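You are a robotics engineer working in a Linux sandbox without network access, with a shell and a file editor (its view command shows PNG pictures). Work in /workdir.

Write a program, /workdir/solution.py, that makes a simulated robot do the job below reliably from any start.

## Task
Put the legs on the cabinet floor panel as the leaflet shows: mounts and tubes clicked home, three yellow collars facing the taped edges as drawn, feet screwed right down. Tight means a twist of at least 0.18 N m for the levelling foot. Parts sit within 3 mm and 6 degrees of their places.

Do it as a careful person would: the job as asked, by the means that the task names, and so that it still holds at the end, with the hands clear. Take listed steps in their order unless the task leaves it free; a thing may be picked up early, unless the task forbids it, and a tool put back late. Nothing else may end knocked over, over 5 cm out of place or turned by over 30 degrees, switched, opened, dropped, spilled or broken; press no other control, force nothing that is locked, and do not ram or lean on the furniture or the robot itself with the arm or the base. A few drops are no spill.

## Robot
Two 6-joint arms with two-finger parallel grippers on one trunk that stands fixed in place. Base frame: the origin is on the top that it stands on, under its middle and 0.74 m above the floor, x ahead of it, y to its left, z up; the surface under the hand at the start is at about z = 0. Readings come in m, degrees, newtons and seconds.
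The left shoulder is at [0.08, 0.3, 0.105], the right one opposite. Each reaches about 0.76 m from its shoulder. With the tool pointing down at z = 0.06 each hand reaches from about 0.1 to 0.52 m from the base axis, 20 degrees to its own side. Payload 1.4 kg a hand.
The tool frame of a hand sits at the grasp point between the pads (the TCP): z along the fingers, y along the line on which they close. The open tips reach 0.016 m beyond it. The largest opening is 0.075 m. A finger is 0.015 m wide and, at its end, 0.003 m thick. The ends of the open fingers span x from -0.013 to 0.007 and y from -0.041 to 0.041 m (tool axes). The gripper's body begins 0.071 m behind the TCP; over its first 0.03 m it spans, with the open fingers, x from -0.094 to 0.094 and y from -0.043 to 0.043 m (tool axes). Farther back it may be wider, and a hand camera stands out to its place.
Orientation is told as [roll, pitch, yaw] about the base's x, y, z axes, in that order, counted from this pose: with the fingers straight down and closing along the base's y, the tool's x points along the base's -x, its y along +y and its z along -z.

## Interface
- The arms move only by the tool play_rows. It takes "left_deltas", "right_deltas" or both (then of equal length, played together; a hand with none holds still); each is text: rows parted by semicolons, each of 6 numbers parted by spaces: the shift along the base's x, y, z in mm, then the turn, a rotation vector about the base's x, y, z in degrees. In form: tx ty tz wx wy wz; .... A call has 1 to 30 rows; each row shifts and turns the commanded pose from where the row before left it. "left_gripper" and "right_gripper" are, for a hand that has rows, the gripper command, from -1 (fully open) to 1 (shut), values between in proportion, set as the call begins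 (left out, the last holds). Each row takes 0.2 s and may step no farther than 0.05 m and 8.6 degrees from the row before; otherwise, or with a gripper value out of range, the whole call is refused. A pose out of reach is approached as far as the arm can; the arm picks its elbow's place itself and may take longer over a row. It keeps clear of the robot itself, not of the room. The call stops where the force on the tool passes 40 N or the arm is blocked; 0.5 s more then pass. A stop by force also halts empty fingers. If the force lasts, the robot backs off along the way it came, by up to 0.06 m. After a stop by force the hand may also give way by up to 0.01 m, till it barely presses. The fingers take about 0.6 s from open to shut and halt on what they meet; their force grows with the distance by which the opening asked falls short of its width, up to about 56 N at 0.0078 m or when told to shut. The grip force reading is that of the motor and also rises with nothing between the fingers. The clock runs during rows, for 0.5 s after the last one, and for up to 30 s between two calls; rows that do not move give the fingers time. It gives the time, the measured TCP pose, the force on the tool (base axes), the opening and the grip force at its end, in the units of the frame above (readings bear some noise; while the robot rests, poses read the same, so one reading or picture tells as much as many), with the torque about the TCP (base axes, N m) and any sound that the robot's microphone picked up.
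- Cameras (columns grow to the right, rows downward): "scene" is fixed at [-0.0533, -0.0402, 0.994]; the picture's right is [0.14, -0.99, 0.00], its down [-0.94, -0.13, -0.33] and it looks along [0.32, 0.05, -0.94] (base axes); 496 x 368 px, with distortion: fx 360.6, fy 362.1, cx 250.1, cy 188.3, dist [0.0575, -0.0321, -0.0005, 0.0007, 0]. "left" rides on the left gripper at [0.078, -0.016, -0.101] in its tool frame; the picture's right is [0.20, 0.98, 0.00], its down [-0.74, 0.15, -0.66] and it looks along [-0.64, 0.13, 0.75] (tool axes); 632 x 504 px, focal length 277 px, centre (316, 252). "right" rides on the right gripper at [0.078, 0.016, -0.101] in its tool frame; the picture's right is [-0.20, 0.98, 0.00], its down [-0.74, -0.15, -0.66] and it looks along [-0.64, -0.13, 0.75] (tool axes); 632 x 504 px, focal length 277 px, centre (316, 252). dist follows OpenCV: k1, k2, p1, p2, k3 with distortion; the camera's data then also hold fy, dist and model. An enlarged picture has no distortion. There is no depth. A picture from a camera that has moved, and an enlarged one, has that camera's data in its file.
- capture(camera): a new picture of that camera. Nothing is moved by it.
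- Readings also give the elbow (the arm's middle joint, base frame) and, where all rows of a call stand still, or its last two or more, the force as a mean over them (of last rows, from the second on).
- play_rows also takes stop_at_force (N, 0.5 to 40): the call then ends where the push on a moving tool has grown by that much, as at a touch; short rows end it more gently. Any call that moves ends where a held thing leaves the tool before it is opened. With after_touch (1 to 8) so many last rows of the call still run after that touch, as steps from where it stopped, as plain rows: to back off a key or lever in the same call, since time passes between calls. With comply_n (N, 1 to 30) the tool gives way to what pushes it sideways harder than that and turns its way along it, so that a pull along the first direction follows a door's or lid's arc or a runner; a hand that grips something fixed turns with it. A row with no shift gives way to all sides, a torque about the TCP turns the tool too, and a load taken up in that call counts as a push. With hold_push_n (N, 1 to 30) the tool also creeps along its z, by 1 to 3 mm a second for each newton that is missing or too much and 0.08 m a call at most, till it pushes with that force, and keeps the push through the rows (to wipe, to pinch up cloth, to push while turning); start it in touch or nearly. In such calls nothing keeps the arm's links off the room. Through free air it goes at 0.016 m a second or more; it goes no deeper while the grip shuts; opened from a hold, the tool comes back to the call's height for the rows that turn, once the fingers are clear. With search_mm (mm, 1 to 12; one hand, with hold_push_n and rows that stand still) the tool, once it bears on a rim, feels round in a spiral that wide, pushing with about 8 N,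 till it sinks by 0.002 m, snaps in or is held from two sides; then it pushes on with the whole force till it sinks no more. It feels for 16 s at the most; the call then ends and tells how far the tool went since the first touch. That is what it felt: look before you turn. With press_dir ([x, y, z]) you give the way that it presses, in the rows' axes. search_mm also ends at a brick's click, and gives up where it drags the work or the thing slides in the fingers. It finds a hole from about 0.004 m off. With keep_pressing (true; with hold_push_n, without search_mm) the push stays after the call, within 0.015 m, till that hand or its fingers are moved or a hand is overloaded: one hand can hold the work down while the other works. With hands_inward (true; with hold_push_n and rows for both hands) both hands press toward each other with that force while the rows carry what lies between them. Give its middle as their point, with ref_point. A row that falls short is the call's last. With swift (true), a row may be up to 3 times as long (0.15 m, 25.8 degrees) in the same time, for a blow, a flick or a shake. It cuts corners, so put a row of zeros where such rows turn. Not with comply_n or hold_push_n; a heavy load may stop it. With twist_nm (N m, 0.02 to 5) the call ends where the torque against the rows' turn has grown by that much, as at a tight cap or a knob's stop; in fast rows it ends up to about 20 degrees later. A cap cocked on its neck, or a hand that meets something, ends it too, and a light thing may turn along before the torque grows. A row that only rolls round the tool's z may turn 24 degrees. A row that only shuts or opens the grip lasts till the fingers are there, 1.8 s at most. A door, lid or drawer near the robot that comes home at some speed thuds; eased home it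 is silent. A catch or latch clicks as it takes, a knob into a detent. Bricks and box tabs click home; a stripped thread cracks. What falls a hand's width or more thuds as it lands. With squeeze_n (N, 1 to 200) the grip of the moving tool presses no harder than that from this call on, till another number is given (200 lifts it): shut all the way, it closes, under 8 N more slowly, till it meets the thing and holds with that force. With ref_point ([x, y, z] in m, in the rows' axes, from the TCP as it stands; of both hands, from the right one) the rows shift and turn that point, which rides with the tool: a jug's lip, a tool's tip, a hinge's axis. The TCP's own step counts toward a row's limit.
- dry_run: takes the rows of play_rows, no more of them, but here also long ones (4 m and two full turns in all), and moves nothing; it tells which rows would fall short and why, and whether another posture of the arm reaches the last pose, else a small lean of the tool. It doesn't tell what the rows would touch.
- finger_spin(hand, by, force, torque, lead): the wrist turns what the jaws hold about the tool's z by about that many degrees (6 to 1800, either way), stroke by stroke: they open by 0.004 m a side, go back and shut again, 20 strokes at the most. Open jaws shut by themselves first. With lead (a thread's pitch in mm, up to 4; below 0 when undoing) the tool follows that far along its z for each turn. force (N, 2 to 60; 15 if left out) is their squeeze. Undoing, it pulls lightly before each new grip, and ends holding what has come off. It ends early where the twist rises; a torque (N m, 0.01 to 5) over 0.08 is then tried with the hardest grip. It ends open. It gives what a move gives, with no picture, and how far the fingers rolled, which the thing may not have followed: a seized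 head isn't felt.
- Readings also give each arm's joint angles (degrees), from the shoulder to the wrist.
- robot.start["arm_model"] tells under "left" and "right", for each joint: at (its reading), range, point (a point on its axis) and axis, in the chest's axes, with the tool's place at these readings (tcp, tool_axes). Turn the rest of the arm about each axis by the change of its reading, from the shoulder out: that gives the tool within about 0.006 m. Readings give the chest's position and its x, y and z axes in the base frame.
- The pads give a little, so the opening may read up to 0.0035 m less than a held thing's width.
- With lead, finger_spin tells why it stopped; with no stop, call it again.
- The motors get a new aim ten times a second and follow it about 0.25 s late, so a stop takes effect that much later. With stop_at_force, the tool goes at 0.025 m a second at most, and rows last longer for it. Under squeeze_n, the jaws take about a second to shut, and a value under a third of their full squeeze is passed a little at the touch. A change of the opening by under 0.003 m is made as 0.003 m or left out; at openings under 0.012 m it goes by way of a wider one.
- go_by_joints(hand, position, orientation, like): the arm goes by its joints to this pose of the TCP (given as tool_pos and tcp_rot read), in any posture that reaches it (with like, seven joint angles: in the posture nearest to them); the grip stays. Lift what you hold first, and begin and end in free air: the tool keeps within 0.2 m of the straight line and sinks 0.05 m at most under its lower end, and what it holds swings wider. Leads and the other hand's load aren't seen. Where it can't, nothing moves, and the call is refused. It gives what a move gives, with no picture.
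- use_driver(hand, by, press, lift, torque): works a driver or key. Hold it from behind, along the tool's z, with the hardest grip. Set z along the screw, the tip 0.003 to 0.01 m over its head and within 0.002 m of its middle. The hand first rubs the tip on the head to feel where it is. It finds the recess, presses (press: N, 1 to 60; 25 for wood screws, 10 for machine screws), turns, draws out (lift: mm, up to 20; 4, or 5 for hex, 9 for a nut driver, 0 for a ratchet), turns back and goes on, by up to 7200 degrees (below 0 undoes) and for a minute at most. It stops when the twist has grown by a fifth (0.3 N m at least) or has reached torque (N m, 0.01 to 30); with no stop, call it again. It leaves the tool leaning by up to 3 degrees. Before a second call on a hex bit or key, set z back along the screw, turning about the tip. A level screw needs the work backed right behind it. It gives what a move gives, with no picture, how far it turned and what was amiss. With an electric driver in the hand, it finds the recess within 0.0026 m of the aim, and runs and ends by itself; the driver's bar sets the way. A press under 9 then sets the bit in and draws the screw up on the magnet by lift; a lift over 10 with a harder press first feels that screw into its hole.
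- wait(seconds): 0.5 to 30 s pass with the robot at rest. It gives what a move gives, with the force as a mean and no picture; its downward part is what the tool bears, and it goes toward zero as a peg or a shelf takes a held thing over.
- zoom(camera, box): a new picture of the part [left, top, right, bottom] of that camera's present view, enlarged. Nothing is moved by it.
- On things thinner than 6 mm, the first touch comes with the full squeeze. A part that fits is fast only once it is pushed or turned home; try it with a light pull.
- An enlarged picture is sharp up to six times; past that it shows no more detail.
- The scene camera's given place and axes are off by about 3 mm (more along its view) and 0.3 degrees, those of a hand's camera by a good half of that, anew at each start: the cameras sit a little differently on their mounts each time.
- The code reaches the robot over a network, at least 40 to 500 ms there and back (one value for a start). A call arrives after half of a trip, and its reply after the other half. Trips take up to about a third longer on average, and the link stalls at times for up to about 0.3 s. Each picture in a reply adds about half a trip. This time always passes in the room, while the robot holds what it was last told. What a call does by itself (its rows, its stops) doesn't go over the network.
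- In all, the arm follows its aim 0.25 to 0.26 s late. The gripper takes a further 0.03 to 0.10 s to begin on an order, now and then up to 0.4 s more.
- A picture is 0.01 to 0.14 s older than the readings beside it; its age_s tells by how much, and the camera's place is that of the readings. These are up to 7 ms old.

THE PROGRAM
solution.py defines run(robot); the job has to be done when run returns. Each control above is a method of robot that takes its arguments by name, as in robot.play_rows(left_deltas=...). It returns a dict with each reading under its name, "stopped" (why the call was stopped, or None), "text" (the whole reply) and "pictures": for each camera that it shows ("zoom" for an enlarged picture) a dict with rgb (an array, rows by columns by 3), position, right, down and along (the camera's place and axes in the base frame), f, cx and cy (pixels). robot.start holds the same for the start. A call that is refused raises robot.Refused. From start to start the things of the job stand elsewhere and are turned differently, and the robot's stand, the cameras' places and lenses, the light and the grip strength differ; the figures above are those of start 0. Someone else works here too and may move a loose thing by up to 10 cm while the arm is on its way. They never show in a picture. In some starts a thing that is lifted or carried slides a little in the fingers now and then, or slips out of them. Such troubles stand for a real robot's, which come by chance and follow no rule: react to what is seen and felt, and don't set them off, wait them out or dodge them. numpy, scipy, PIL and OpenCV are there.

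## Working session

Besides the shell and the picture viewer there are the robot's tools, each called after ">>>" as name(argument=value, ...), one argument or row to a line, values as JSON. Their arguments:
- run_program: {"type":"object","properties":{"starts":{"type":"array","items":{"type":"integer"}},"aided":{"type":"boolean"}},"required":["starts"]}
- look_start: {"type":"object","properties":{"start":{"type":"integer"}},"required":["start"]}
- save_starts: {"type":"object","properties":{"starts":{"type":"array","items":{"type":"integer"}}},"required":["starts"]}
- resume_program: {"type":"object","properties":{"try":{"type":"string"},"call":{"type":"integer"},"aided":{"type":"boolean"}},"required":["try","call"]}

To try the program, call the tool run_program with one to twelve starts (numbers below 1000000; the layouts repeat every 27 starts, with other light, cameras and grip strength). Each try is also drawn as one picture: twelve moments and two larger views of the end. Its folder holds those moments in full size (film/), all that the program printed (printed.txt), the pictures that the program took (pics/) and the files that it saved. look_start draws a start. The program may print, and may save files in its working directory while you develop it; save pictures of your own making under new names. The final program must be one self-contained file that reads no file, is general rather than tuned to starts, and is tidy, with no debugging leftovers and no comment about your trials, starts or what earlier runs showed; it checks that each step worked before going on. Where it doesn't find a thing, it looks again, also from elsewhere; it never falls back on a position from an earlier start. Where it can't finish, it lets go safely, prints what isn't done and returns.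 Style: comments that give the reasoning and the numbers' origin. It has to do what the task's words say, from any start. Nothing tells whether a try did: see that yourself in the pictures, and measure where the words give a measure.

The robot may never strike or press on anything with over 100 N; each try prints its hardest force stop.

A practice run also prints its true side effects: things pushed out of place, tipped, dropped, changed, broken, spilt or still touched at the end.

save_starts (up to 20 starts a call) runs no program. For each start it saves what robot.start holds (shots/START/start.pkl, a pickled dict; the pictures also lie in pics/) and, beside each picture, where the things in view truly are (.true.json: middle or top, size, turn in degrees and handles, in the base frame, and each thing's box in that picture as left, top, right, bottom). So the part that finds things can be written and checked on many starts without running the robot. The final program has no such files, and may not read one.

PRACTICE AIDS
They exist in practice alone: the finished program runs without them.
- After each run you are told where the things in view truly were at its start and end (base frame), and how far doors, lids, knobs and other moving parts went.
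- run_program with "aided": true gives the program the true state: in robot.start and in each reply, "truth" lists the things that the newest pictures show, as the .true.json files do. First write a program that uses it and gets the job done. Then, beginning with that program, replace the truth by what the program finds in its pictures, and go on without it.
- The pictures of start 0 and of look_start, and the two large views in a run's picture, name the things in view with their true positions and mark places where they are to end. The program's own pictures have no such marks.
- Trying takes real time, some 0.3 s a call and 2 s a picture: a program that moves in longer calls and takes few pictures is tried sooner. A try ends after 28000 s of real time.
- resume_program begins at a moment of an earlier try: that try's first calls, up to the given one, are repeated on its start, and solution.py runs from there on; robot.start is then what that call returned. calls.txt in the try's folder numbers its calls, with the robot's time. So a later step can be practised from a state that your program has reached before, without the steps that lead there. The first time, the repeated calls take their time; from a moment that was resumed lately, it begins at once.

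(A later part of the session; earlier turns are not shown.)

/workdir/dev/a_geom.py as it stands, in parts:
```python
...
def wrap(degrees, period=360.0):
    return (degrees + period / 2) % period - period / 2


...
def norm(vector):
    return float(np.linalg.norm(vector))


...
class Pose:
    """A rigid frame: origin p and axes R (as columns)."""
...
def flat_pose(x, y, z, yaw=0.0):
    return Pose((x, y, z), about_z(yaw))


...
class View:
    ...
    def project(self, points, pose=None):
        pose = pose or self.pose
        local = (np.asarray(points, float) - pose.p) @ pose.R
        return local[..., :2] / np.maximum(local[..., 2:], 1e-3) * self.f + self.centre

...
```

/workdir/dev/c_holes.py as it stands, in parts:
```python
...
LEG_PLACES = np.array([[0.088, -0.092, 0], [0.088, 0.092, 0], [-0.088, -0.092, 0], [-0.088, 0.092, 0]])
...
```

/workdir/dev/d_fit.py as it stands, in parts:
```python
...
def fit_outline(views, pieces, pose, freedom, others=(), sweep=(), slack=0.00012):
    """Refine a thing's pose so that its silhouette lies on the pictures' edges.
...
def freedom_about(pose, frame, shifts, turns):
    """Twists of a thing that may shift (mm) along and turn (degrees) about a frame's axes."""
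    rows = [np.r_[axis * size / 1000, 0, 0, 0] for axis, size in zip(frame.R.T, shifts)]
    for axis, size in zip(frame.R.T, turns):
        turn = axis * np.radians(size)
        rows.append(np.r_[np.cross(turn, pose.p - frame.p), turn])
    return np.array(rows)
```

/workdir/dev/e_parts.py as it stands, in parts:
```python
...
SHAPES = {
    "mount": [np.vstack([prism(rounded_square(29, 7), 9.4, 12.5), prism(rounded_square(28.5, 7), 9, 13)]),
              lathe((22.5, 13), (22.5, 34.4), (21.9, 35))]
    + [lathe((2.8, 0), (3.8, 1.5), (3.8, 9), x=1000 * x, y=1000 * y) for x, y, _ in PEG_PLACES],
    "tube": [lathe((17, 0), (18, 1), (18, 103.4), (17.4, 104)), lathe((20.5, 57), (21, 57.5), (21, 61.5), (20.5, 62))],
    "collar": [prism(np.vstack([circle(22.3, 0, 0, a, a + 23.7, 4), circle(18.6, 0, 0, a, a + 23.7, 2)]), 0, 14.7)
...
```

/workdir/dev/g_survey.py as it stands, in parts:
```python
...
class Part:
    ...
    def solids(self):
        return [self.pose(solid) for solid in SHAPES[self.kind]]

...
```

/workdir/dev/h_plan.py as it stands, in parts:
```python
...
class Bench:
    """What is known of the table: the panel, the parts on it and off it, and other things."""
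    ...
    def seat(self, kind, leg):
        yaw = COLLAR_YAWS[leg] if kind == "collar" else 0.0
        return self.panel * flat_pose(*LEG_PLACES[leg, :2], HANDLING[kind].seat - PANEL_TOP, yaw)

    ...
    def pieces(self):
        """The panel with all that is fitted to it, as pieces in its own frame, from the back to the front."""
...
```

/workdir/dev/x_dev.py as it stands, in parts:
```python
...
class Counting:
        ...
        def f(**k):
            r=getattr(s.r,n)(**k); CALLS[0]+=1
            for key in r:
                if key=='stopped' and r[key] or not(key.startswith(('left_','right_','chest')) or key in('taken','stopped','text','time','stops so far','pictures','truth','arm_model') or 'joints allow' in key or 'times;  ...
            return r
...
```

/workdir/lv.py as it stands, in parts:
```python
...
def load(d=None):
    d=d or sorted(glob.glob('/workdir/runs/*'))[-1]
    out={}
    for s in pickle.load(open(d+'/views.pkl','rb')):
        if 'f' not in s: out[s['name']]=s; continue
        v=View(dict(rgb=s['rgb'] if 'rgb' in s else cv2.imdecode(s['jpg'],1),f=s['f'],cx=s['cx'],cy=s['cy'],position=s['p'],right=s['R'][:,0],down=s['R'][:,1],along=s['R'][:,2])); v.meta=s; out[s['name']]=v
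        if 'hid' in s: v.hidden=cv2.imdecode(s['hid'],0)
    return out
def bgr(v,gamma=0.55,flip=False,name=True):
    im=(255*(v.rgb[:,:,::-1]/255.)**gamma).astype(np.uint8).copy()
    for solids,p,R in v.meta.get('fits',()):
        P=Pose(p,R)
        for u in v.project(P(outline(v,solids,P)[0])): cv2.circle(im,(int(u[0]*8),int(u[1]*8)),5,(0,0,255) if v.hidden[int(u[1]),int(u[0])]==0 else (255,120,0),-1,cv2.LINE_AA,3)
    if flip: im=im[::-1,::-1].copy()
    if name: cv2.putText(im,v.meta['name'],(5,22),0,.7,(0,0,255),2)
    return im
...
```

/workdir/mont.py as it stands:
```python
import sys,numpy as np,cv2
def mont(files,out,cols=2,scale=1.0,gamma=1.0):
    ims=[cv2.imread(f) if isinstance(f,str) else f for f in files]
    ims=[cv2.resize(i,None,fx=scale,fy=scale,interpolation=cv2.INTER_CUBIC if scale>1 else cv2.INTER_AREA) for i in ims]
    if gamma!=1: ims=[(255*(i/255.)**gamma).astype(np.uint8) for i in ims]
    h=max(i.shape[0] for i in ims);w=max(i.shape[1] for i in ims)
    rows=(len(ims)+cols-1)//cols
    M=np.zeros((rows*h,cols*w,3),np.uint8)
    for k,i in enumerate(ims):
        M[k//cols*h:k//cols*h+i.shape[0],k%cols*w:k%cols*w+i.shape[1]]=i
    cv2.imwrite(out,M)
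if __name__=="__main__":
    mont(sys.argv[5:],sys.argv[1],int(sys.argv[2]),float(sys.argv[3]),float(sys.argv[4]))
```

```bash
cd /workdir; cut -c1-190 runs/027_start0/log.txt | sed 's/  */ /g' | head -230
```

```text
MOVE foot 2 right 0.4 [ 270.69 -151.96 -0.13] lean 15 t 659.0
 loose 0.91 0.18 [ 0.15 0.19 -0.06] 3.9
 grip 0.0527 [-0.8 -0.6 -0.4] [0.17 0.29 0.79]
 held 0.68 0.08 [ 0.91 -1.11 -0.57] [-0.11 -0.07 0.03] y -1.18
 panel 0.79 2.23 [-0.49 0.55 -1.09] 0.08
 aim (0, 0) [-0.57 -0.92 28.53]
 sunk 14 [ 0.37 -0.62 13.16] [1.3 1.4 0.6]
 home 12.1 [1.3 1.4 0.6] 8
 T [(' foot', ([201, -32, 130], [109, 150], -37.0, 0)), (' tube', ([201, -32, 74], [22, 126], -29.0, 0)), ('mount', ([201, -32, 27], [9, 44], 179.0, 0)), ('ollar', ([194, -31, 96], [84,
@ 479 cpu 7 real 39
 stance right 15 60 60 3.4
 panel 0.81 2.53 [ 0.31 -0.11 -0.61] -0.06
 fitted foot 0.95 0.13 [-0.16 0.26 9.06] 32.7
 hold 2 [-0.58 -0.3 0.35] [ 1.18 0.88 -0.27] 0.053 [-0.5 -0.7 -0.5]
 bear [ 0.8 -0.5 12.4] [-0.57 -1.17 -0.97]
 stroke 119 True [-1.2 -1.3 12.5] [0.16 0. 0.06] [-3.51 -0.15 42.77] 8
 hold 1 [ 1.04 0.19 -0.29] [-0.05 0.06 0.23] 0.0527 [-1.3 0. -0.1]
 bear [ 1.5 1.4 13.8] [-0.15 -1.36 -1.45]
 stroke 119 True [ 0.1 -1.4 11.7] [0.04 0.01 0.06] [-4.24 -0.1 41.67] 8
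 hold 2 [ 0.65 -0.41 0.32] [-0.86 0.41 0.24] 0.0524 [-1.2 -1.1 -0.9]
 bear [ 0. 0.4 12.4] [-0.5 -0.28 -0.97]
 stroke 119 True [-0.4 -1.9 12.2] [ 0.11 -0.02 0.04] [-1.86 -0.32 40.83] 8
 panel 0.8 1.7 [ 1.02 -0.43 -0.27] 0.24
 fitted foot 1.0 0.1 [-0.4 0.23 6.15] 33.1
 hold 1 [-0.21 0.32 -2.2 ] [0.24 0.68 1.57] 0.053 [-0.5 -0.6 0. ]
 bear [-1.2 -1.4 11.6] [-0.76 -1.18 -0.39]
 stroke 119 True [-1.6 -1.4 12.2] [0.22 0. 0.02] [-4.66 0.23 40.34] 8
 hold 2 [-0.01 -0.23 -1.03] [-0.33 1.14 0.83] 0.053 [-1.3 -1.2 -0.7]
 bear [-1.4 -1.5 12.8] [-0.46 -0.83 -0.98]
 stroke 119 True [-1.6 -1.1 13.8] [ 0.11 -0.02 0.03] [-4.43 0.43 39. ] 8
 hold 2 [ 0.34 -0.31 1.21] [0.04 0.87 1.14] 0.0524 [ 1.1 -0.4 0.1]
 bear [ 0.9 2.1 14.8] [-0.6 -0.7 -3.26]
 stroke 120 True [-1.8 -2.5 12.2] [ 0.36 -0.11 0.07] [-3.48 0.29 35.97] 8
 panel 0.8 1.61 [ 0.82 -0.22 -0.29] -0.06
 fitted foot 0.98 0.09 [-0.55 0.25 3.22] 32.9
 hold 0 [ 1.16 0.19 -0.9 ] [-0.77 0.65 -0.96] 0.0527 [-1.2 -0.9 0.6]
 bear [-0.9 -0.5 11.5] [-0.77 -1.63 0.66]
 stroke 120 True [-1.1 -3. 11.6] [ 0.25 -0.07 0.07] [-5.7 0.29 38.8 ] 8
 hold 1 [-1.53 -0.09 -1.94] [0. 0.93 1.09] 0.053 [-0.9 -0.2 0. ]
 bear [-1. -0.3 12.6] [-1.24 0.2 0.09]
 stroke 120 True [-0.9 -1.2 12.4] [ 0.08 -0.02 0.05] [-3.43 0.02 37.13] 8
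 hold 2 [-1.06 0.1 -0.8 ] [1.49 1.07 1.22] 0.0527 [ 0.1 -0.3 0.3]
 bear [ 2. 1.4 14.2] [-1.64 -1.03 -1.42]
 ! 545 stopped : stopped in row 19 (right hand): the torque grew by the amount asked; the commanded pose is now the measured one
 stroke 116 False [0.1 0. 0.2] [ 0.28 0.07 -0.08] [-6.03 0.99 35.24] 8
 tighten [ 0.26 -0.08 0.26] [ 0. -0.6 13.1] -177.4
 tighten [ 0.17 -0.03 0.29] [-0.4 -1.7 12.6] -179.3
 tighten [0.14 0.04 0.3 ] [ 1.1 -1.3 12.6] 178.4
 tighten [ 0.38 -0.17 0.31] [ 0.8 -2.8 11.3] 176.0
 tighten [ 0.23 -0.01 0.33] [ 0.6 -1.6 13.1] 173.7
 tighten [ 0.13 -0.05 0.73] [ 1.6 -1.9 12.5] 173.0
 panel 0.83 1.69 [-0.45 0.37 -0.08] 0.25
 fitted foot 0.98 0.1 [-0.58 0.21 0.3 ] 33.2
@ 554 cpu 10 real 244
MOVE foot 3 left 0.4 [ 96.73 -70.58 -0.48] lean 8 t 669.3
 loose 0.89 0.17 [ 0.56 -0.57 0.47] -0.3
 grip 0.053 [-0.3 -1.2 0.5] [-0.34 0.09 -0.83]
 held 0.81 0.06 [ 1.36 -0.35 0.1 ] [ 0.01 -0.07 0.15] y -0.36
 panel 0.78 2.37 [0.93 0.46 0.22] -0.39
 aim (0, 0) [-0.41 1. 28.57]
 sunk 14 [ 0.67 0.19 16.43] [ 0.7 -0.4 0.1]
 home 16.7 [ 0.7 -0.4 0.1] 8
 T [(' foot', ([204, 153, 130], [109, 150], -8.0, 0)), (' tube', ([204, 153, 74], [22, 126], -49.0, 0)), ('mount', ([204, 153, 27], [9, 44], 179.0, 0)), ('ollar', ([197, 153, 96], [84, 
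@ 585 cpu 14 real 285
 stance left 15 310 60 3.4
 panel 0.78 2.51 [-0.53 -0.57 0.17] 0.11
 fitted foot 0.97 0.13 [-0.06 -0.3 8.68] 72.3
 hold 0 [-1.6 -0.42 0.07] [0.06 0.7 0.19] 0.0527 [-0.9 0.1 0.2]
 bear [-1.8 0.7 11.7] [ 1.34 1.16 -0.53]
 stroke 119 True [-2.2 0.8 13.4] [ 0.05 -0.17 0.07] [-1.04 2.11 42.94] 8
 hold 3 [-0.45 -0.05 -1.02] [ 0.46 0.39 -0.43] 0.053 [ 1.1 -0.1 0. ]
 bear [ 0.5 -0.3 11.8] [-0.51 0.6 0.65]
 stroke 119 True [-2.3 0.4 10.9] [-0.02 -0.1 0.02] [-0.69 3.75 43.18] 8
 hold 2 [-0.15 -0.1 -0.45] [0.18 0.74 0.26] 0.0527 [-0.1 0. 2.1]
 bear [ 0.9 -0.4 14.4] [-0.37 0.83 -0.32]
 stroke 119 True [-0.9 0.9 12.8] [-0.13 -0.06 0.04] [-1.09 2.63 40.99] 8
 panel 0.77 2.04 [-0.29 0.24 0.52] -0.03
 fitted foot 0.91 0.1 [-0.28 -0.24 5.96] 66.0
 hold 4 [-0.44 0.05 0.31] [ 0.07 -0.14 -0.12] 0.0527 [-0.6 1.1 -0.1]
 bear [ 0.1 -0.4 13.2] [ 0.07 0.42 -0.8 ]
 stroke 119 True [-0.8 0.6 13.8] [-0.01 -0.05 0.05] [-0.82 2.48 40.1 ] 8
 hold 4 [0.41 0.45 0.35] [-1.16 -0.87 -0.15] 0.053 [-0.4 1.9 -0.9]
 bear [ 0.8 -0.2 12.4] [ 0.64 0.2 -0.6 ]
 stroke 120 True [-2. 0.9 12.4] [-0.1 -0.26 0.05] [-0.98 1.93 39.41] 8
 hold 2 [-0.99 -0.07 -0.47] [0.26 0.56 1.17] 0.0527 [ 0.9 -0.5 0.1]
 bear [ 0.3 -0.5 12.3] [ 0.11 0.91 -0.98]
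 stroke 119 True [-0.6 0.4 12.8] [0.01 0.04 0.02] [-1.14 2.46 37.94] 8
 panel 0.77 2.14 [-0.11 0.03 0.04] -0.16
 fitted foot 0.84 0.1 [-0.44 -0.23 3.01] 65.2
 hold 2 [-0.14 0.37 -0.4 ] [-0.38 -0.21 -0.63] 0.0524 [ 0.9 -0.7 -1.4]
 bear [-0.1 0. 11.7] [-0.39 0.61 0.56]
 stroke 119 True [-2.7 0.8 11.8] [-0.19 -0.44 0.03] [-0.28 3.04 38.24] 8
 hold 1 [ 1.73 -0.48 -0.09] [-0.96 0.15 0.14] 0.0527 [-0.4 0.9 1.1]
 bear [ 0.7 -1. 11.7] [-0.74 0.25 -0.82]
 stroke 119 True [-1.4 -1.2 12.7] [ 0. -0.38 0.09] [-0.25 3.87 35.94] 8
 hold 2 [ 0.54 0.47 -0.98] [-0.49 0.01 0.42] 0.053 [-0.4 0.2 0.3]
 bear [-0.7 0.9 12.5] [-0.58 0.96 -0.27]
 ! 657 stopped : stopped in row 18 (left hand): the torque grew by the amount asked; the commanded pose is now the measured one
 stroke 114 False [-1.2 0.1 -0.7] [-0.03 -0.11 -0.1 ] [-0.08 3.3 36.37] 8
 tighten [-0.01 -0.18 0.25] [-1. 0.6 11.2] 73.5
 tighten [-0.07 -0.23 0.28] [-2. -0.2 13.6] 71.4
 tighten [-0.12 -0.22 0.36] [-2.5 -0.7 13.3] 69.2
 tighten [-0.14 -0.28 0.36] [-2. 0.7 12.6] 66.9
 tighten [-0.17 -0.33 0.34] [-1.7 -0.6 13.1] 64.5
 tighten [-0.05 -0.27 0.36] [-1.5 -1.6 13. ] 61.8
 tighten [-0.05 -0.23 0.66] [-1.4 -1. 12.5] 61.2
 panel 0.76 1.68 [-0.65 -0.15 0.06] -0.05
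 fitted foot 0.93 0.1 [-0.46 -0.36 0.08] 63.2
@ 667 cpu 17 real 500
 T [(' foot', ([202, -31, 121], [100, 141], -37.0, 0)), (' tube', ([202, -31, 74], [22, 126], -30.0, 0)), ('mount', ([202, -31, 27], [9, 44], 179.0, 0)), ('ollar', ([195, -30, 96], [84,
 T [(' foot', ([205, 153, 121], [100, 141], -8.0, 0)), (' tube', ([205, 153, 74], [22, 126], -49.0, 0)), ('mount', ([205, 153, 27], [9, 44], 179.0, 0)), ('ollar', ([197, 153, 96], [84, 
 stance left 20 290 60 3.5
 panel 0.78 1.47 [ 2.23 -0.16 -0.3 ] 0.32
 fitted foot 0.94 0.13 [-0.58 0.3 0.33] 31.7
 ! 681 heard : pop
 hold 1 [-0.17 0.46 1.94] [ 0.65 -2.29 0.1 ] 0.053 [-1.5 0.5 0.6]
 bear [-0.5 -0.7 13.2] [-1.57 1.04 -3.54]
 stroke -120 True [ 1.8 0.9 12. ] [-0.24 0.12 -0.04] [ 1.33 -0.03 33.15] 7
 hold 1 [-0.26 -0.12 -1.66] [ 0.12 -0.72 1.28] 0.0524 [-0.5 0.6 0.5]
 bear [ 0.8 -1. 13.9] [-1.02 1.74 -1.15]
 stroke -120 True [ 1.2 1.3 12.6] [-0.25 0.14 -0.06] [ 0.3 -0.46 36.54] 7
 hold 1 [ 1.01 -0.07 -0.78] [ 0.37 -0.82 0.91] 0.0527 [-0.6 -0.2 0.4]
 bear [-2.4 1.4 12.3] [ 0.4 2.14 -2.05]
 stroke -120 True [ 0.1 2.1 12.2] [-0.11 0. -0.12] [-0.71 0.27 36.27] 7
 hold 2 [1.33 0.25 1.28] [-0.35 -0.9 0.65] 0.053 [-0.3 -0.5 0.8]
 bear [-0.4 -0.5 13.7] [-0.57 1.8 -4.11]
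 stroke -120 True [ 0.6 1.9 10.8] [-0.28 0.12 -0.06] [ 0.19 0.33 36.25] 7
 hold 2 [ 0.58 -0.27 0.08] [0.01 0.14 0.41] 0.0524 [-1.4 0.4 0.6]
 bear [-2.4 2.1 12.6] [ 0.39 1.45 -2.44]
 stroke -120 True [ 0.1 0.7 13.1] [-0.03 0.05 -0.07] [ 0.14 0.22 38.46] 7
 hold 3 [-0.29 0.48 1.13] [ 1.18 -0.89 0.97] 0.0527 [ 0.2 -0.1 0.2]
 bear [-0.7 -1.3 14.6] [-0.1 1.14 -3.65]
 stroke -120 True [0.8 4. 9.2] [-0.34 0.15 -0.09] [ 0.59 0.83 37.45] 7
 hold 2 [ 0.16 0.09 -0.37] [-0.59 -1.04 -0.03] 0.053 [-1.1 0.4 0. ]
 bear [ 1.3 -0.3 13.5] [-0.96 1.35 -0.98]
 stroke -119 True [ 0. 4.7 11.2] [-0.14 0.1 -0.12] [ 1.08 0.25 41.95] 7
 hold 1 [ 0.57 0.08 -0.22] [ 0.01 -0.61 0.37] 0.0524 [-1.3 1.7 0. ]
 bear [-0.4 1.6 12.8] [-0.06 2.05 -2.09]
 stroke -120 True [-0.2 1.6 13.4] [-0.28 -0.02 -0.09] [ 0.29 0.26 41.86] 7
 hold 2 [0.88 0.05 0.96] [ 0.64 -0.62 1.28] 0.0527 [ 0.6 -1.8 0.5]
 bear [-1. 0.9 10.8] [ 0.09 2.13 -4.3 ]
 stroke -120 True [-0.1 4.6 9.3] [-0.37 0.1 -0.14] [-0.07 0.78 40.05] 7
 hold 2 [1.35 0.37 1.3 ] [ 0.9 -1.29 0.74] 0.053 [0.4 0. 0.2]
 bear [ 0.6 0.2 12.7] [ 0.12 2.99 -4.32]
 stroke -119 True [ 2. 1.6 12.2] [-0.28 0.11 -0.07] [-1.56 0.07 41.1 ] 7
 hold 1 [1.16 0.35 0.49] [ 0.26 -0.31 0.4 ] 0.0524 [ 0.4 1.2 -0.3]
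 bear [-1.6 -0.1 12.5] [ 1.74 0.5 -3.49]
 stroke -119 True [ 0.6 -0.6 12.1] [ 0.06 -0.02 -0.07] [-0.09 3.97 41.52] 7
 held 0.89 0.12 [ 1.58 1.19 -2.21] [ 0.84 -1.71 -0.15] y -0.36
 T [(' tube', ([378, -34, 74], [22, 126], -35.0, 0)), ('mount', ([378, -34, 27], [9, 44], 90.0, 0)), ('ollar', ([378, -43, 96], [83, 110], -3.0, 3))]
@ 763 cpu 20 real 744
@ 763 cpu 20 real 744
@ 763 cpu 20 real 744
@ 763 cpu 20 real 744
@ 763 cpu 20 real 744
MOVE foot 2 right 0.4 [ 174.89 -198.86 -0.07] lean 15 t 870.3
 loose 0.9 0.18 [ 0.21 -0.38 -0.67] -2.7
 grip 0.0524 [-0.5 0.3 0.3] [ 0.55 -0.6 0.99]
 held 0.81 0.07 [ 0.04 -1.4 0.03] [ 0.4 -0.94 0.25] y -1.2
 panel 0.79 2.27 [ 1.34 -0.01 -0.66] -0.1
 aim (0, 0) [-0.26 0.13 28.32]
 sunk 14 [ 0.07 0.43 16.41] [-0.4 0.8 0.7]
 home 15.8 [-0.4 0.8 0.7] 7
 T [(' foot', ([202, -32, 131], [111, 152], -43.0, 0)), (' tube', ([202, -32, 75], [23, 127], -29.0, 0)), ('mount', ([202, -32, 28], [10, 45], 179.0, 0)), ('ollar', ([196, -32, 97], [85
 stance right 15 60 60 3.3
 panel 0.8 2.52 [-0.45 0.19 -0.17] 0.1
 fitted foot 0.9 0.13 [-0.27 0.19 9.67] 37.8
 hold 1 [ 0.43 -0.1 -0.43] [ 0.04 -0.16 0.1 ] 0.053 [-0.3 1.2 0. ]
 bear [-0.1 0.7 13.9] [-1.13 -0.09 -1.03]
 stroke -114 True [-1.1 2. 3.3] [-0.1 -0.09 -0.86] [-3.03 -1.84 31.64] 7
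 hold 4 [-0.16 -0.43 -0.06] [-0.54 -0.49 0.43] 0.0524 [-1.1 -1.3 0.5]
 bear [-1.6 -1.9 11.7] [ 0.69 -1. -2.09]
 ! 811 stopped : stopped in row 13 (right hand): the held thing left the tool; the commanded pose is now the measured one
TROUBLE stopped in row 13 (right hand): the held thing left the tool; the commanded pose is now the measured one
@ 811 cpu 26 real 829
 panel again [283.37 49.85 18. ] 0.0 0.65
survey 2 2 [('f', 282, 49, 18), ('f', 290, -265, 0)]
 stance right 15 60 60 3.6
 panel 0.63 2.52 [ 0.42 -0.75 -0.45] 0.01
 fitted foot 0.12 0.13 [-0.23 0.21 13.75] 37.1
 hold 2 [0.59 0.49 1.15] [-1.1 0.51 -1.58] 0.0 [0.4 0.2 0.4]
TROUBLE the fingers missed a fitted foot
@ 852 cpu 30 real 884
 panel again [283.17 49.68 18. ] -0.0 0.76
survey 2 2 [('f', 283, 49, 18), ('f', 290, -265, 0)]
 stance right 15 60 60 3.6
 panel 0.79 2.54 [ 0.17 -0.22 0.33] -0.1
 fitted foot 0.94 0.13 [-0.49 0.23 9.48] 36.5
 hold 0 [ 0.43 -0.44 -1.06] [ 0.2 0.37 -0.15] 0.053 [-0.4 -0.6 0.1]
 bear [ 0. 2.5 12.4] [ 0.61 -1.03 -0.23]
 stroke 119 True [ 0.6 -0.6 13.3] [-0.04 -0.02 0.07] [-3.47 -2.06 44.1 ] 7
 stance right 15 60 60 3.3
 panel 0.78 2.43 [-0.36 0.09 -0.11] 0.08
 fitted foot 0.87 0.13 [-0.6 0.3 8.68] 35.6
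 hold 0 [ 0.83 0.03 -0.97] [-0.77 -0.2 0.53] 0.053 [ 1.2 0.7 -0.7]
 bear [ 0.9 -0.2 13.6] [ 0.07 -0.75 -0.47]
 stroke -119 True [-0.9 0.2 13.6] [ 0. -0.05 -0.08] [-1.73 2.68 44.84] 7
 hold 2 [-0.65 0.27 0.41] [ 0.7 -0.17 -0.27] 0.0527 [-0.2 -0.9 0.1]
 bear [ 1. 1. 13.9] [-1.21 0.89 -1.41]
 stroke -120 True [-2.1 -0.5 11.7] [ 0.01 -0.03 -0.08] [-2.4 1.63 43.2 ] 7
 held 0.82 0.1 [ 0.21 1.39 -1.26] [ 0.21 -0.88 0.26] y -0.08
 T [(' tube', ([202, -35, 75], [23, 127], -28.0, 0)), ('mount', ([202, -35, 28], [10, 45], -179.0, 0)), ('ollar', ([197, -39, 97], [85, 109], -51.0, 0))]
 stance right 8 60 0 15.1
 panel 0.77 2.37 [ 0.61 -0.41 0.21] 0.01
 fitted tube 0.77 0.13 [-0.24 0.17 0.38] 30.9
 hold 0 [ 0.31 -0.19 -0.72] [ 0.53 -0.08 -0.1 ] 0.0337 [-0.7 -0.4 -0.3]
 press 8 [-1.4 -0.7 5.9] 124.9 7
 press 16 [ 0.5 1.3 14.9] 123.9 7
 ! 930 heard : snap
 press 23 [-1.6 0.5 20.5] 122.3 8
@ 932 cpu 37 real 1036
MOVE foot 2 right 0.4 [ 271.71 -140.85 0. ] lean 15 t 1543.5
 loose 0.94 0.18 [-0.24 -1.58 -0.53] 0.1
 grip 0.0527 [-0.6 0. 0.1] [-0.79 -0.93 -0.75]
 held 0.78 0.07 [ 0.87 -0.41 0.04] [-0.15 -0.17 -0.47] y -0.42
 panel 0.74 2.3 [ 0.31 -0.98 -0.36] 0.18
 aim (0, 0) [ 0.6 -0.01 29.35]
 sunk 14 [ 0.5 -0.12 15.99] [ 1.1 -0.6 0. ]
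 home 15.6 [ 1.1 -0.6 0. ] 8
 T [(' foot', ([202, -36, 130], [109, 150], 99.0, 0)), (' tube', ([202, -36, 74], [22, 126], -28.0, 0)), ('mount', ([202, -36, 27], [9, 44], -179.0, 0)), ('ollar', ([198, -40, 96], [84,
@ 960 cpu 42 real 1068
 stance right 15 60 60 3.3
 panel 0.79 2.53 [-0.14 0.14 -0.35] -0.02
 fitted foot 0.85 0.13 [-0.19 0.27 8.9 ] 45.3
 hold 0 [-0.14 0.31 -0.21] [ 0.11 0.07 -0.02] 0.053 [-0.9 -0.3 0.4]
 bear [-1.3 -1.1 11.3] [-0.48 -0.34 -0.74]
 stroke 120 True [-0.4 -1.3 14. ] [ 0.04 -0.03 0.06] [-3.18 -1.22 43.12] 8
 hold 1 [ 0.28 -0.48 -1.17] [ 0.12 0.42 -0.03] 0.0527 [0.1 1.4 0. ]
 bear [-1.5 -1.6 12.8] [ 0.69 -1.05 0.29]
 stroke 119 True [ 0.4 0.6 13.8] [ 0.04 -0.06 0.04] [-3.78 -0.98 42.99] 8
```

```bash
cd /workdir; cut -c1-190 runs/027_start0/log.txt | sed 's/  */ /g' | tail -n +231 | grep -v "bear\|tighten"; cat lv.py; grep -n "" runs/027_start0/calls.txt | sed -n '795,815p' | cut -c1-220
```

```text
 hold 3 [ 0.74 -0.02 1.23] [-0.12 0.17 -0.07] 0.0524 [0.7 0.7 0.4]
 stroke 120 True [-2.4 -3.7 9.1] [ 0.3 -0.17 0.01] [-3.08 -0.9 39.88] 8
 panel 0.79 1.68 [ 0.81 -0.49 -0.27] 0.17
 fitted foot 1.0 0.1 [-0.52 0.32 6.01] 45.3
 hold 0 [ 0.48 -0.16 -1.13] [0.2 0.55 0.16] 0.053 [-1.3 -1.2 0.2]
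 stroke 120 True [-1.4 -2.8 11.9] [ 0.39 -0.05 0.04] [-5.71 -0.33 40.7 ] 8
 hold 0 [ 0.4 0.1 -2.2] [-0.1 0.42 0.07] 0.053 [-1.1 -1.4 1.1]
 stroke 119 True [-2. 0.2 11.5] [ 0.27 -0.14 0.06] [-5.81 -0.64 40.89] 8
 hold 0 [ 0.44 0.19 -1.97] [-0.24 0.34 0.1 ] 0.0524 [-0.8 -1.2 -0.4]
 stroke 119 True [-0.9 -0.9 12.3] [ 0.21 -0.1 0.05] [-5.4 -0.64 39.79] 8
 panel 0.78 1.64 [ 0.28 -0.11 -0.37] -0.05
 fitted foot 1.0 0.1 [-0.69 0.36 3.07] 43.8
 hold 1 [ 0.51 -0.39 -1.1 ] [-0.02 1.29 1.18] 0.053 [-0.1 -0.4 -0.1]
 stroke 119 True [-0.4 -1.3 14.9] [0.12 0. 0.04] [-5.81 -0.49 37.03] 8
 hold 1 [-0.36 0.07 -0.96] [-0.43 0.6 0.37] 0.053 [-0.3 0.6 1. ]
 stroke 119 True [-2.6 -2.9 11.9] [ 0.33 -0.09 0.04] [-4.84 -0.26 36.65] 8
 hold 1 [-1.53 0.17 -0.08] [-0.17 0.6 0.11] 0.0524 [-0.8 0.5 -0.4]
 ! 1019 stopped : stopped in row 18 (right hand): the torque grew by the amount asked; the commanded pose is now the measured one
 stroke 114 False [-0.2 0.9 0.4] [ 0.17 0.01 -0.13] [-4.93 0.66 36.06] 8
 panel 0.8 1.75 [-0.62 0.11 -0.1 ] 0.07
 fitted foot 0.98 0.09 [-0.73 0.33 0.09] 46.7
@ 1028 cpu 45 real 1272
MOVE foot 1 left 0.5 [282.68 49.03 17.9 ] lean 15 t 1431.7
 loose 0.93 0.18 [ 1.39 -0.39 -0.85] 1.0
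 grip 0.0527 [ 0. -0.6 1. ] [0.42 0.32 1.15]
 held 0.74 0.09 [ 0.65 -0.02 -0.93] [-0.17 0.19 -0.63] y -0.02
 panel 0.85 1.23 [-0.17 0.39 0.16] -0.17
 aim (0, 0) [-0.39 0.61 29.15]
 sunk 12 [-0.92 -0.08 16.88] [1.2 0. 1. ]
 home 17.0 [1.2 0. 1. ] 8
 T [(' foot', ([377, 149, 130], [109, 150], -170.0, 0)), (' tube', ([377, 149, 74], [22, 126], -57.0, 0)), ('mount', ([377, 149, 27], [9, 44], -90.0, 0))]
@ 1054 cpu 49 real 1301
 stance left 20 330 60 3.4
 panel 0.85 1.31 [-0.68 0.01 0.36] -0.07
 fitted foot 0.91 0.12 [-0.13 -0.03 9.03] -4.2
 hold 0 [ 0.04 0.3 -1.56] [-0.42 -0.53 -0.27] 0.053 [ 0.9 -0.3 0.7]
 stroke 119 True [-1.4 1.5 12.6] [-0.1 0.07 0.07] [-1.61 2.61 43.76] 8
 hold 2 [ 0.87 -0.47 1.13] [-0.23 0.37 0.5 ] 0.053 [-0.3 0.4 0.3]
 stroke 119 True [-1.7 1.1 12.2] [-0.04 -0.01 0.06] [-1.71 4.01 39.48] 8
 hold 1 [ 0.28 0.03 -0.46] [-0.21 -0.11 1.24] 0.0524 [-1.3 0.4 -0.3]
 stroke 119 True [-0.6 0.5 12.2] [-0.07 0.01 0.05] [-2. 2.84 39.38] 8
 panel 0.8 1.68 [ 0.09 -0.27 -0.18] 0.15
 fitted foot 0.83 0.1 [-0.04 0.11 6.95] -5.2
 hold 1 [ 2.02 -0.28 -0.72] [-0.7 -0.35 0.09] 0.0527 [-1. 0.1 0.4]
 stroke 119 True [-3.9 0.1 11.4] [-0.03 -0.08 0.1 ] [-1.05 6.13 40.46] 8
 hold 4 [ 1.4 0.25 -0.33] [-0.33 -0.04 0.01] 0.053 [-0.2 -0.8 -0.2]
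 stroke 119 True [ 0.6 -0.9 13.7] [-0.04 -0.21 0.04] [-0.84 5.86 39.46] 8
 hold 4 [0.76 0.36 1.31] [-1.42 -0.46 -1.73] 0.0527 [ 2.4 -1.6 1.5]
 stroke 119 True [-2.7 1.4 11.4] [-0.06 -0.29 0.08] [-0.94 3.76 39.06] 8
 panel 0.82 1.61 [-0.21 0.3 -0.51] 0.14
 fitted foot 0.77 0.1 [-0.03 0.13 4.19] -0.7
 hold 4 [ 0.35 0.24 -0.86] [-0.47 -0.33 0.15] 0.0527 [ 0.1 -1. 1.4]
 stroke 119 True [ 0.1 -0.2 13.4] [ 0.02 -0.08 0.07] [-1.1 4.06 38.13] 8
 hold 5 [-0.48 -0.25 -1.21] [0.39 0.02 0.89] 0.053 [ 1. -0.4 1.4]
 stroke 119 True [-3.6 2.7 10.6] [-0.16 -0.1 0.1 ] [-2.34 3.28 36.7 ] 8
 hold 2 [-0.19 0.02 0.39] [0.37 0.26 1.5 ] 0.0527 [-0.9 0.4 0.6]
 ! 1130 stopped : stopped in row 19 (left hand): the torque grew by the amount asked; the commanded pose is now the measured one
 stroke 115 False [ 0.9 -0.6 0.7] [ 0. -0.03 -0.06] [-0.76 3.59 35.08] 8
 panel 0.83 1.98 [-0.27 -0.91 -0.34] -0.2
 fitted foot 0.66 0.08 [-0.03 0.1 1.18] -4.3
@ 1140 cpu 51 real 1487
MOVE foot 0 right 1.3 [ 289.67 -265.08 0.48] lean 20 t 1742.3
 loose 0.76 0.18 [ 0. -0.88 -0.59] -2.2
 grip 0.053 [ 0.4 -0.5 1.2] [-0.08 -0.51 1.49]
 held 0.9 0.1 [ 0.1 -0.82 -1.16] [ 1.32 -0.65 1.68] y -0.4
 panel 0.81 1.19 [ 1.34 1.5 -0.94] 0.28
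 aim (0, 0) [-0.01 -0.31 29.25]
 sunk 9 [-0.15 0.35 16.71] [ 0. 1.5 -0.2]
 home 15.8 [ 0. 1.5 -0.2] 8
 T [(' foot', ([379, -34, 130], [109, 150], 18.0, 0)), (' tube', ([379, -34, 74], [22, 126], -34.0, 0)), ('mount', ([379, -34, 27], [9, 44], 91.0, 0)), ('ollar', ([379, -43, 96], [83, 1
@ 1162 cpu 53 real 1511
 stance right 30 40 60 3.8
 panel 0.82 1.21 [-0.76 0.03 -0.23] -0.08
 fitted foot 0.95 0.12 [-0.12 0.11 9.15] 99.1
 hold 1 [ 0.22 0.34 -0.75] [0.12 0.52 0.05] 0.0527 [-0.3 0.7 0.7]
 stroke 119 True [-2.2 -3.8 13. ] [ 0.25 -0.08 0.12] [-5.24 0.51 42.04] 8
 hold 5 [-0.51 -0.34 -0.91] [-1.31 0.49 -1.8 ] 0.053 [0.1 0.4 0.5]
 stroke 119 True [-0.5 -3.3 11.6] [ 0.32 -0.22 0.02] [-4.96 0.74 44.45] 8
 hold 2 [ 0.58 -0.16 0.51] [0.02 0.19 0.1 ] 0.0527 [-1.2 -1.4 0.1]
 stroke 120 True [-1.1 -2.4 12.4] [ 0.19 -0.06 0.05] [-4.9 0.47 38.71] 8
 panel 0.71 0.82 [ 1.18 -0.67 -0.54] 0.2
 fitted foot 0.4 0.1 [-0.21 0.04 13.27] 98.5
 hold 3 [1.13 0.11 1.35] [-0.01 0.9 0.79] 0.0527 [ 0.2 -1.6 -0.1]
 stroke 119 True [-1.1 -2.2 12.3] [0.21 0.02 0.08] [-6.57 1.78 43.46] 8
 hold 4 [-0.45 -0.18 -0.11] [0.78 0.74 0.19] 0.053 [-1.9 -1.8 0.2]
 stroke 119 True [-1.6 -1.7 11.6] [ 0.24 -0.07 0.07] [-5.76 0.99 44.66] 8
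 hold 3 [ 1.17 -0.05 1.46] [-1.83 1.03 -2.11] 0.0527 [-1.4 -0.3 -0.6]
 stroke 119 True [-0.3 -1.3 12.7] [0.17 0.02 0.07] [-6.19 0.98 45.1 ] 8
 panel 0.7 0.94 [-0.06 0.21 -0.08] 0.01
 fitted foot 0.56 0.11 [-0.4 0.13 3.46] 102.4
 hold 1 [-0.16 -0.45 -1.78] [0.81 0.77 0.74] 0.0527 [-0.6 0.3 0.8]
 stroke 119 True [-2.2 -1.8 12. ] [ 0.2 -0.11 0.12] [-6.67 1.55 37.04] 8
 hold 1 [-1.18 0.36 -1.73] [ 2.22 -0.06 2. ] 0.053 [-1.5 -0.8 -0.2]
 stroke 119 True [-2.9 -3.1 12.5] [ 0.21 -0.13 0.07] [-5.61 0.71 34.61] 8
 hold 1 [-0.1 -0.31 -0.02] [0.12 0.39 0.98] 0.0527 [-3.2 -0.7 0.2]
 ! 1235 stopped : stopped in row 17 (right hand): the torque grew by the amount asked; the commanded pose is now the measured one
 stroke 110 False [1.3 2.1 0.5] [-0.05 0.15 -0.14] [-2.28 1.18 34.69] 8
 panel 0.76 0.95 [ 2.11 1.71 -0.13] 0.44
 fitted foot 0.33 0.11 [-0.53 0.2 -1.45] 100.3
@ 1242 cpu 55 real 1719
end 1244 cpu 55 real 1722
import pickle,glob,sys
for f in sorted(glob.glob('/workdir/dev/[a-j]_*.py')): exec(open(f).read())
from mont import mont
np.set_printoptions(precision=2,suppress=True,linewidth=170)
def load(d=None):
    d=d or sorted(glob.glob('/workdir/runs/*'))[-1]
    out={}
    for s in pickle.load(open(d+'/views.pkl','rb')):
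        if 'f' not in s: out[s['name']]=s; continue
        v=View(dict(rgb=s['rgb'] if 'rgb' in s else cv2.imdecode(s['jpg'],1),f=s['f'],cx=s['cx'],cy=s['cy'],position=s['p'],right=s['R'][:,0],down=s['R'][:,1],along=s['R'][:,2])); v.meta=s; out[s['name']]=v
        if 'hid' in s: v.hidden=cv2.imdecode(s['hid'],0)
    return out
def bgr(v,gamma=0.55,flip=False,name=True):
    im=(255*(v.rgb[:,:,::-1]/255.)**gamma).astype(np.uint8).copy()
    for solids,p,R in v.meta.get('fits',()):
        P=Pose(p,R)
        for u in v.project(P(outline(v,solids,P)[0])): cv2.circle(im,(int(u[0]*8),int(u[1]*8)),5,(0,0,255) if v.hidden[int(u[1]),int(u[0])]==0 else (255,120,0),-1,cv2.LINE_AA,3)
    if flip: im=im[::-1,::-1].copy()
    if name: cv2.putText(im,v.meta['name'],(5,22),0,.7,(0,0,255),2)
    return im
KINDS={'leg mount':'mount','leg tube':'tube','plinth collar':'collar','levelling foot':'foot'}
def truth_parts(truth,panel=None):
    T=[t for t in truth if 'panel' in t['name']][0]; tp=flat_pose(*T['centre'][:2],.018,T['yaw']+90)
    M=panel*tp.inv() if panel is not None else Pose(); out=[]
    for t in truth:
        if t['name'] in KINDS:
            k=KINDS[t['name']]; P=flat_pose(*t['centre'][:2],t['foot_top_z'][0],t['yaw']+90)
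            if k=='collar': P=P.shifted(P.R[:,0]*.0067)
            out.append((k,M*P))
    return M*tp,out
def survey_data(d):
    V=load(d); S=pickle.load(open(d+'/state.pkl','rb')); panel=Pose(*S['panel'])
    c=V['scene_close']; fix=match_holes(c,panel,.02)[0]*c.pose.inv()
    for n,v in V.items():
        if n.startswith('scene'): v.pose=fix*v.pose
        v.hidden=cover(v,v.meta['block'],3)
    return V,S,panel
def log(*a): pass
def save(*a,**k): pass
if __name__=="__main__":
    V=load(sorted(glob.glob('/workdir/runs/'+sys.argv[1]+'*'))[-1]); pat=sys.argv[4] if len(sys.argv)>4 else ''
    mont([bgr(v,flip=v.rgb.shape[0]>400) for n,v in V.items() if isinstance(v,View) and re.search(pat,n)],'v/a.png',int(sys.argv[2]),float(sys.argv[3]))
795:795 1314.6 s capture
796:796 1316.3 s play_rows
797:797 1317.5 s play_rows
798:798 1320.2 s play_rows
799:799 1321.2 s play_rows
800:800 1323.1 s play_rows
801:801 1324.7 s play_rows
802:802 1329.2 s play_rows
803:803 1330.8 s play_rows
804:804 1335.2 s play_rows
805:805 1336.2 s play_rows
806:806 1337.1 s play_rows
807:807 1338.1 s play_rows
808:808 1339.1 s play_rows
809:809 1340.9 s play_rows
810:810 1342.5 s play_rows
811:811 1346.8 s play_rows
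812:812 1348.0 s play_rows
813:813 1349.2 s play_rows
814:814 1350.2 s play_rows
815:815 1351.8 s play_rows
```

View /workdir/runs/027_start0/film.png

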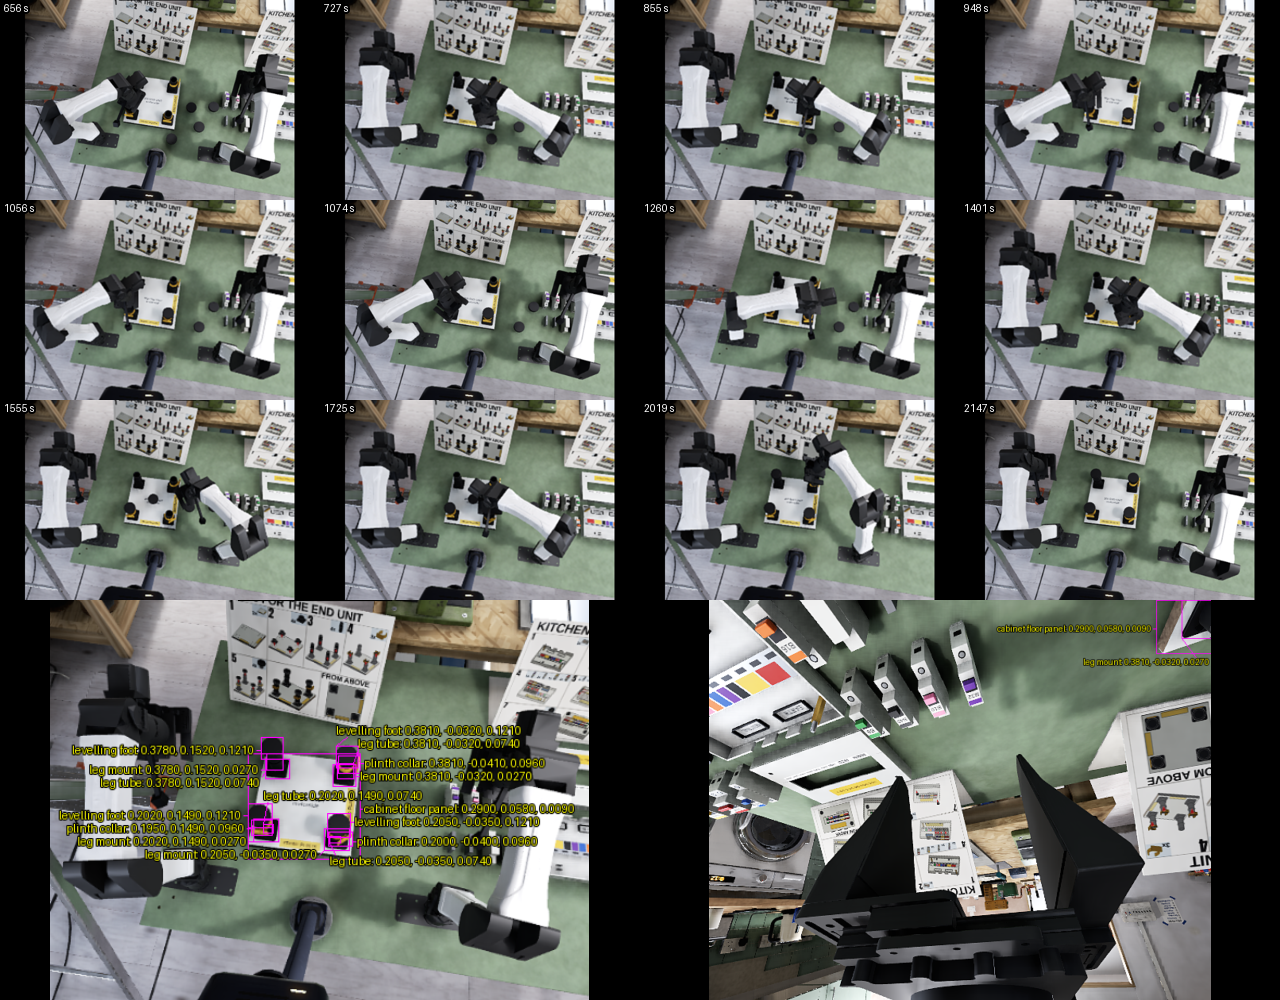

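```bash
cd /workdir; python3 lv.py 027 4 0.62 '^(48|55|66|10[2-9]|11|12).*fitted'; python3 - <<'E'
from lv import *
V=load('/workdir/runs/027_start0'); print([n for n in V if 'fitted' in n])
E
```

```text
['483fitted', '507fitted', '528fitted', '554fitted', '589fitted', '612fitted', '638fitted', '667fitted', '673fitted', '795fitted', '844fitted', '883fitted', '894fitted', '923fitted', '964fitted', '986fitted', '1002fitted', '1028fitted', '1058fitted', '1079fitted', '1104fitted', '1140fitted', '1166fitted', '1192fitted', '1218fitted', '1242fitted']
```

View /workdir/v/a.png

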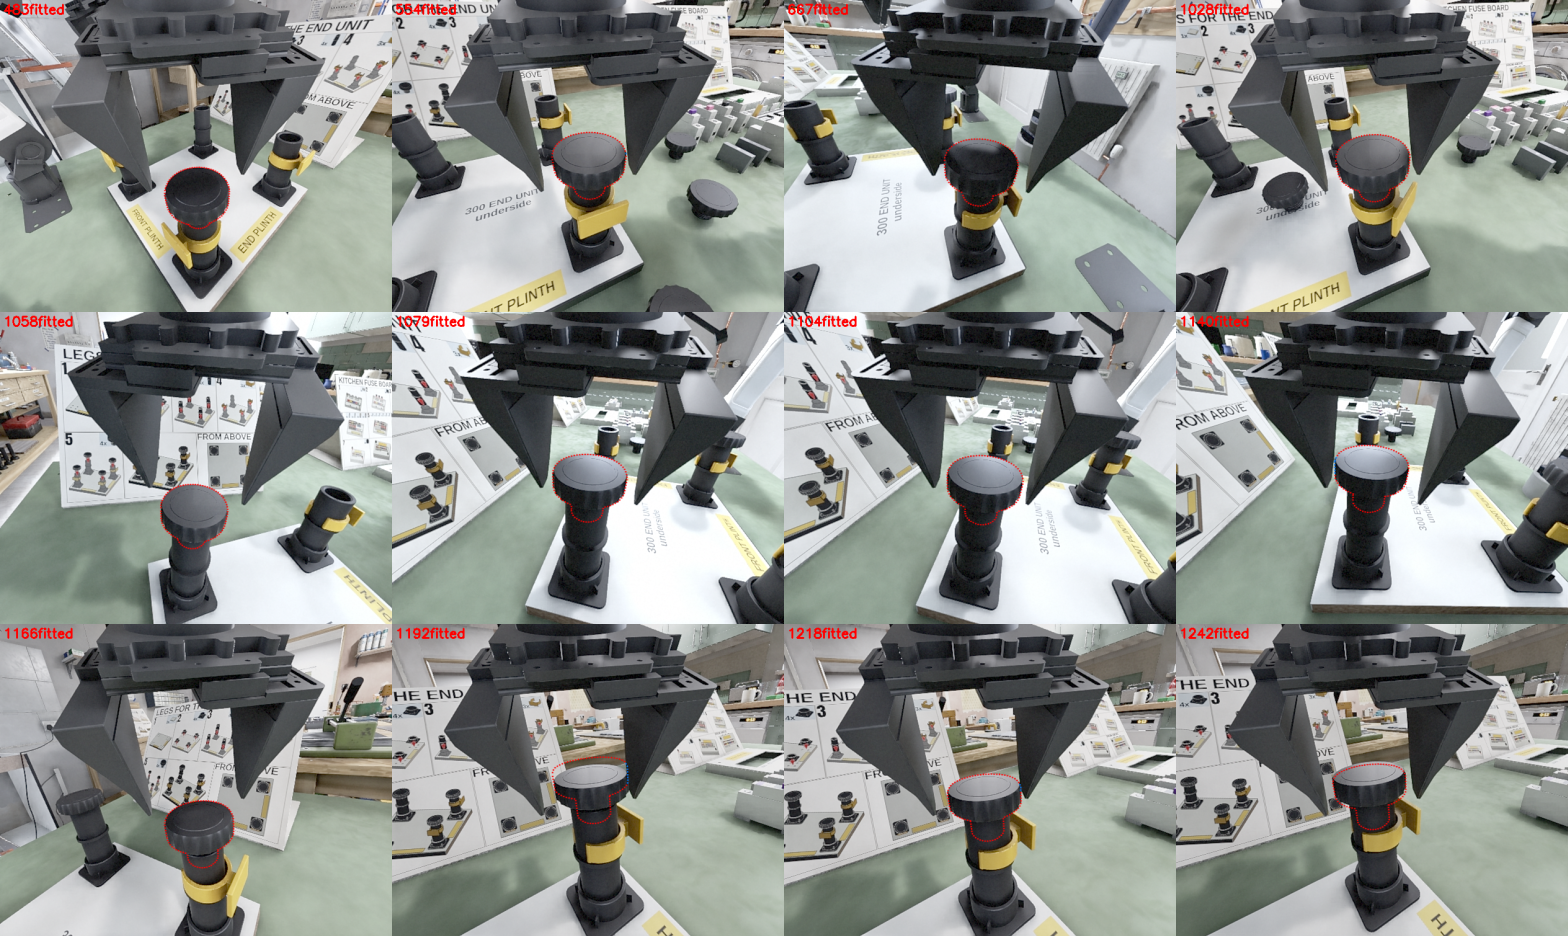

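```bash
cd /workdir; grep -o "'ollar'.*" runs/027_start0/log.txt | cut -c1-70; cat > t5.py <<'E'
from lv import *
V=load('/workdir/runs/027_start0'); ims=[]
for n,v in V.items():
    if 'fitted' not in n: continue
    pv=V[n.replace('fitted','panel')]; _,p,R=pv.meta['fits'][0]; panel=Pose(p,R)
    _,p,R=v.meta['fits'][0]; leg=int(np.argmin([norm((panel(l)-p)[:2]) for l in LEG_PLACES]))
    if leg==1: continue
    b=Bench(panel); fits=[]
    foot=Part('foot',Pose(p,R))
    for turn in (0,-35,35):
        part=Part('collar',b.seat('collar',leg)*flat_pose(0,0,0,turn))
        fr=freedom_about(part.pose,part.pose,(0.6,0.6,2),(0.7,0.7,7))
        fits.append(fit_outline([v],part.pieces(),part.pose,fr,foot.solids()[:1],(2,5),0.0002))
    pose,share,l=max(fits,key=lambda f:f[1])
    print(n,leg,[round(f[1],2) for f in fits],round(l,2),1000*(pose.p-b.seat('collar',leg).p),round(wrap(pose.yaw-b.seat('collar',leg).yaw),1))
    v.meta['fits']=[(SHAPES['collar'],pose.p,pose.R)]; u=v.project(pose.p).astype(int); im=bgr(v,name=False)
    ims.append(cv2.resize(im[max(u[1]-90,0):u[1]+70,u[0]-80:u[0]+80][::-1,::-1],(320,320)))
mont(ims[:20],'v/a.png',5,1)
E
python3 t5.py
```

```text
'ollar', ([194, -31, 96], [84, 108], -91.0, 0))]
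'ollar', ([197, 153, 96], [84, 108], -91.0, 0))]
'ollar', ([195, -30, 96], [84, 108], -91.0, 0))]
'ollar', ([197, 153, 96], [84, 108], -91.0, 0))]
'ollar', ([378, -43, 96], [83, 110], -3.0, 3))]
'ollar', ([196, -32, 97], [85, 109], -81.0, 0))]
'ollar', ([197, -39, 97], [85, 109], -51.0, 0))]
'ollar', ([198, -40, 96], [84, 108], -51.0, 0))]
'ollar', ([379, -43, 96], [83, 110], -1.0, 3))]
483fitted 2 [0.68, 0.53, 0.44] 0.26 [ 0.62  0.94 -2.31] -1.4
507fitted 2 [0.66, 0.42, 0.5] 0.24 [ 0.49  0.37 -0.96] -2.2
528fitted 2 [0.68, 0.44, 0.54] 0.23 [ 0.48  0.27 -0.96] -2.4
554fitted 2 [0.82, 0.51, 0.53] 0.21 [ 0.79 -0.19 -1.13] -2.6
589fitted 3 [0.8, 0.56, 0.59] 0.24 [ 1.02 -1.19 -2.18] -1.2
612fitted 3 [0.58, 0.31, 0.54] 0.21 [ 0.34 -0.    0.47] -0.7
638fitted 3 [0.61, 0.28, 0.47] 0.19 [ 0.28 -0.12  0.63] -0.4
667fitted 3 [0.64, 0.61, 0.38] 0.19 [ 0.47 -0.16  0.63] 0.2
673fitted 2 [0.72, 0.74, 0.75] 0.23 [-0.24 -0.06 -0.04] -1.2
795fitted 2 [0.7, 0.41, 0.71] 0.26 [ 0.36  0.46 -1.19] 10.0
844fitted 2 [0.02, 0.04, 0.05] 0.26 [-0.22 -0.26 -1.41] 30.1
883fitted 2 [0.41, 0.4, 0.65] 0.24 [-0.2   0.1  -0.67] 39.7
894fitted 2 [0.38, 0.4, 0.71] 0.23 [-0.1  -0.05 -0.49] 38.0
923fitted 2 [0.19, 0.19, 0.39] 0.12 [-0.21  0.49 -1.3 ] 39.0
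964fitted 2 [0.43, 0.38, 0.7] 0.23 [-0.34  0.79  0.8 ] 42.3
986fitted 2 [0.5, 0.44, 0.74] 0.25 [ 1.15  0.26 -1.28] 37.3
1002fitted 2 [0.52, 0.44, 0.76] 0.23 [ 1.04  0.42 -1.1 ] 37.3
1028fitted 2 [0.43, 0.46, 0.74] 0.24 [ 1.04  0.26 -1.03] 37.3
1166fitted 0 [0.74, 0.72, 0.32] 0.28 [ 0.43 -1.07 -0.05] -2.9
1192fitted 0 [0.56, 0.38, 0.35] 0.29 [-0.04 -1.13  1.01] -4.2
1218fitted 0 [0.59, 0.62, 0.41] 0.25 [ 0.14 -1.19  0.82] -4.7
1242fitted 0 [0.69, 0.45, 0.44] 0.23 [ 0.08 -1.05  0.88] -4.0
```

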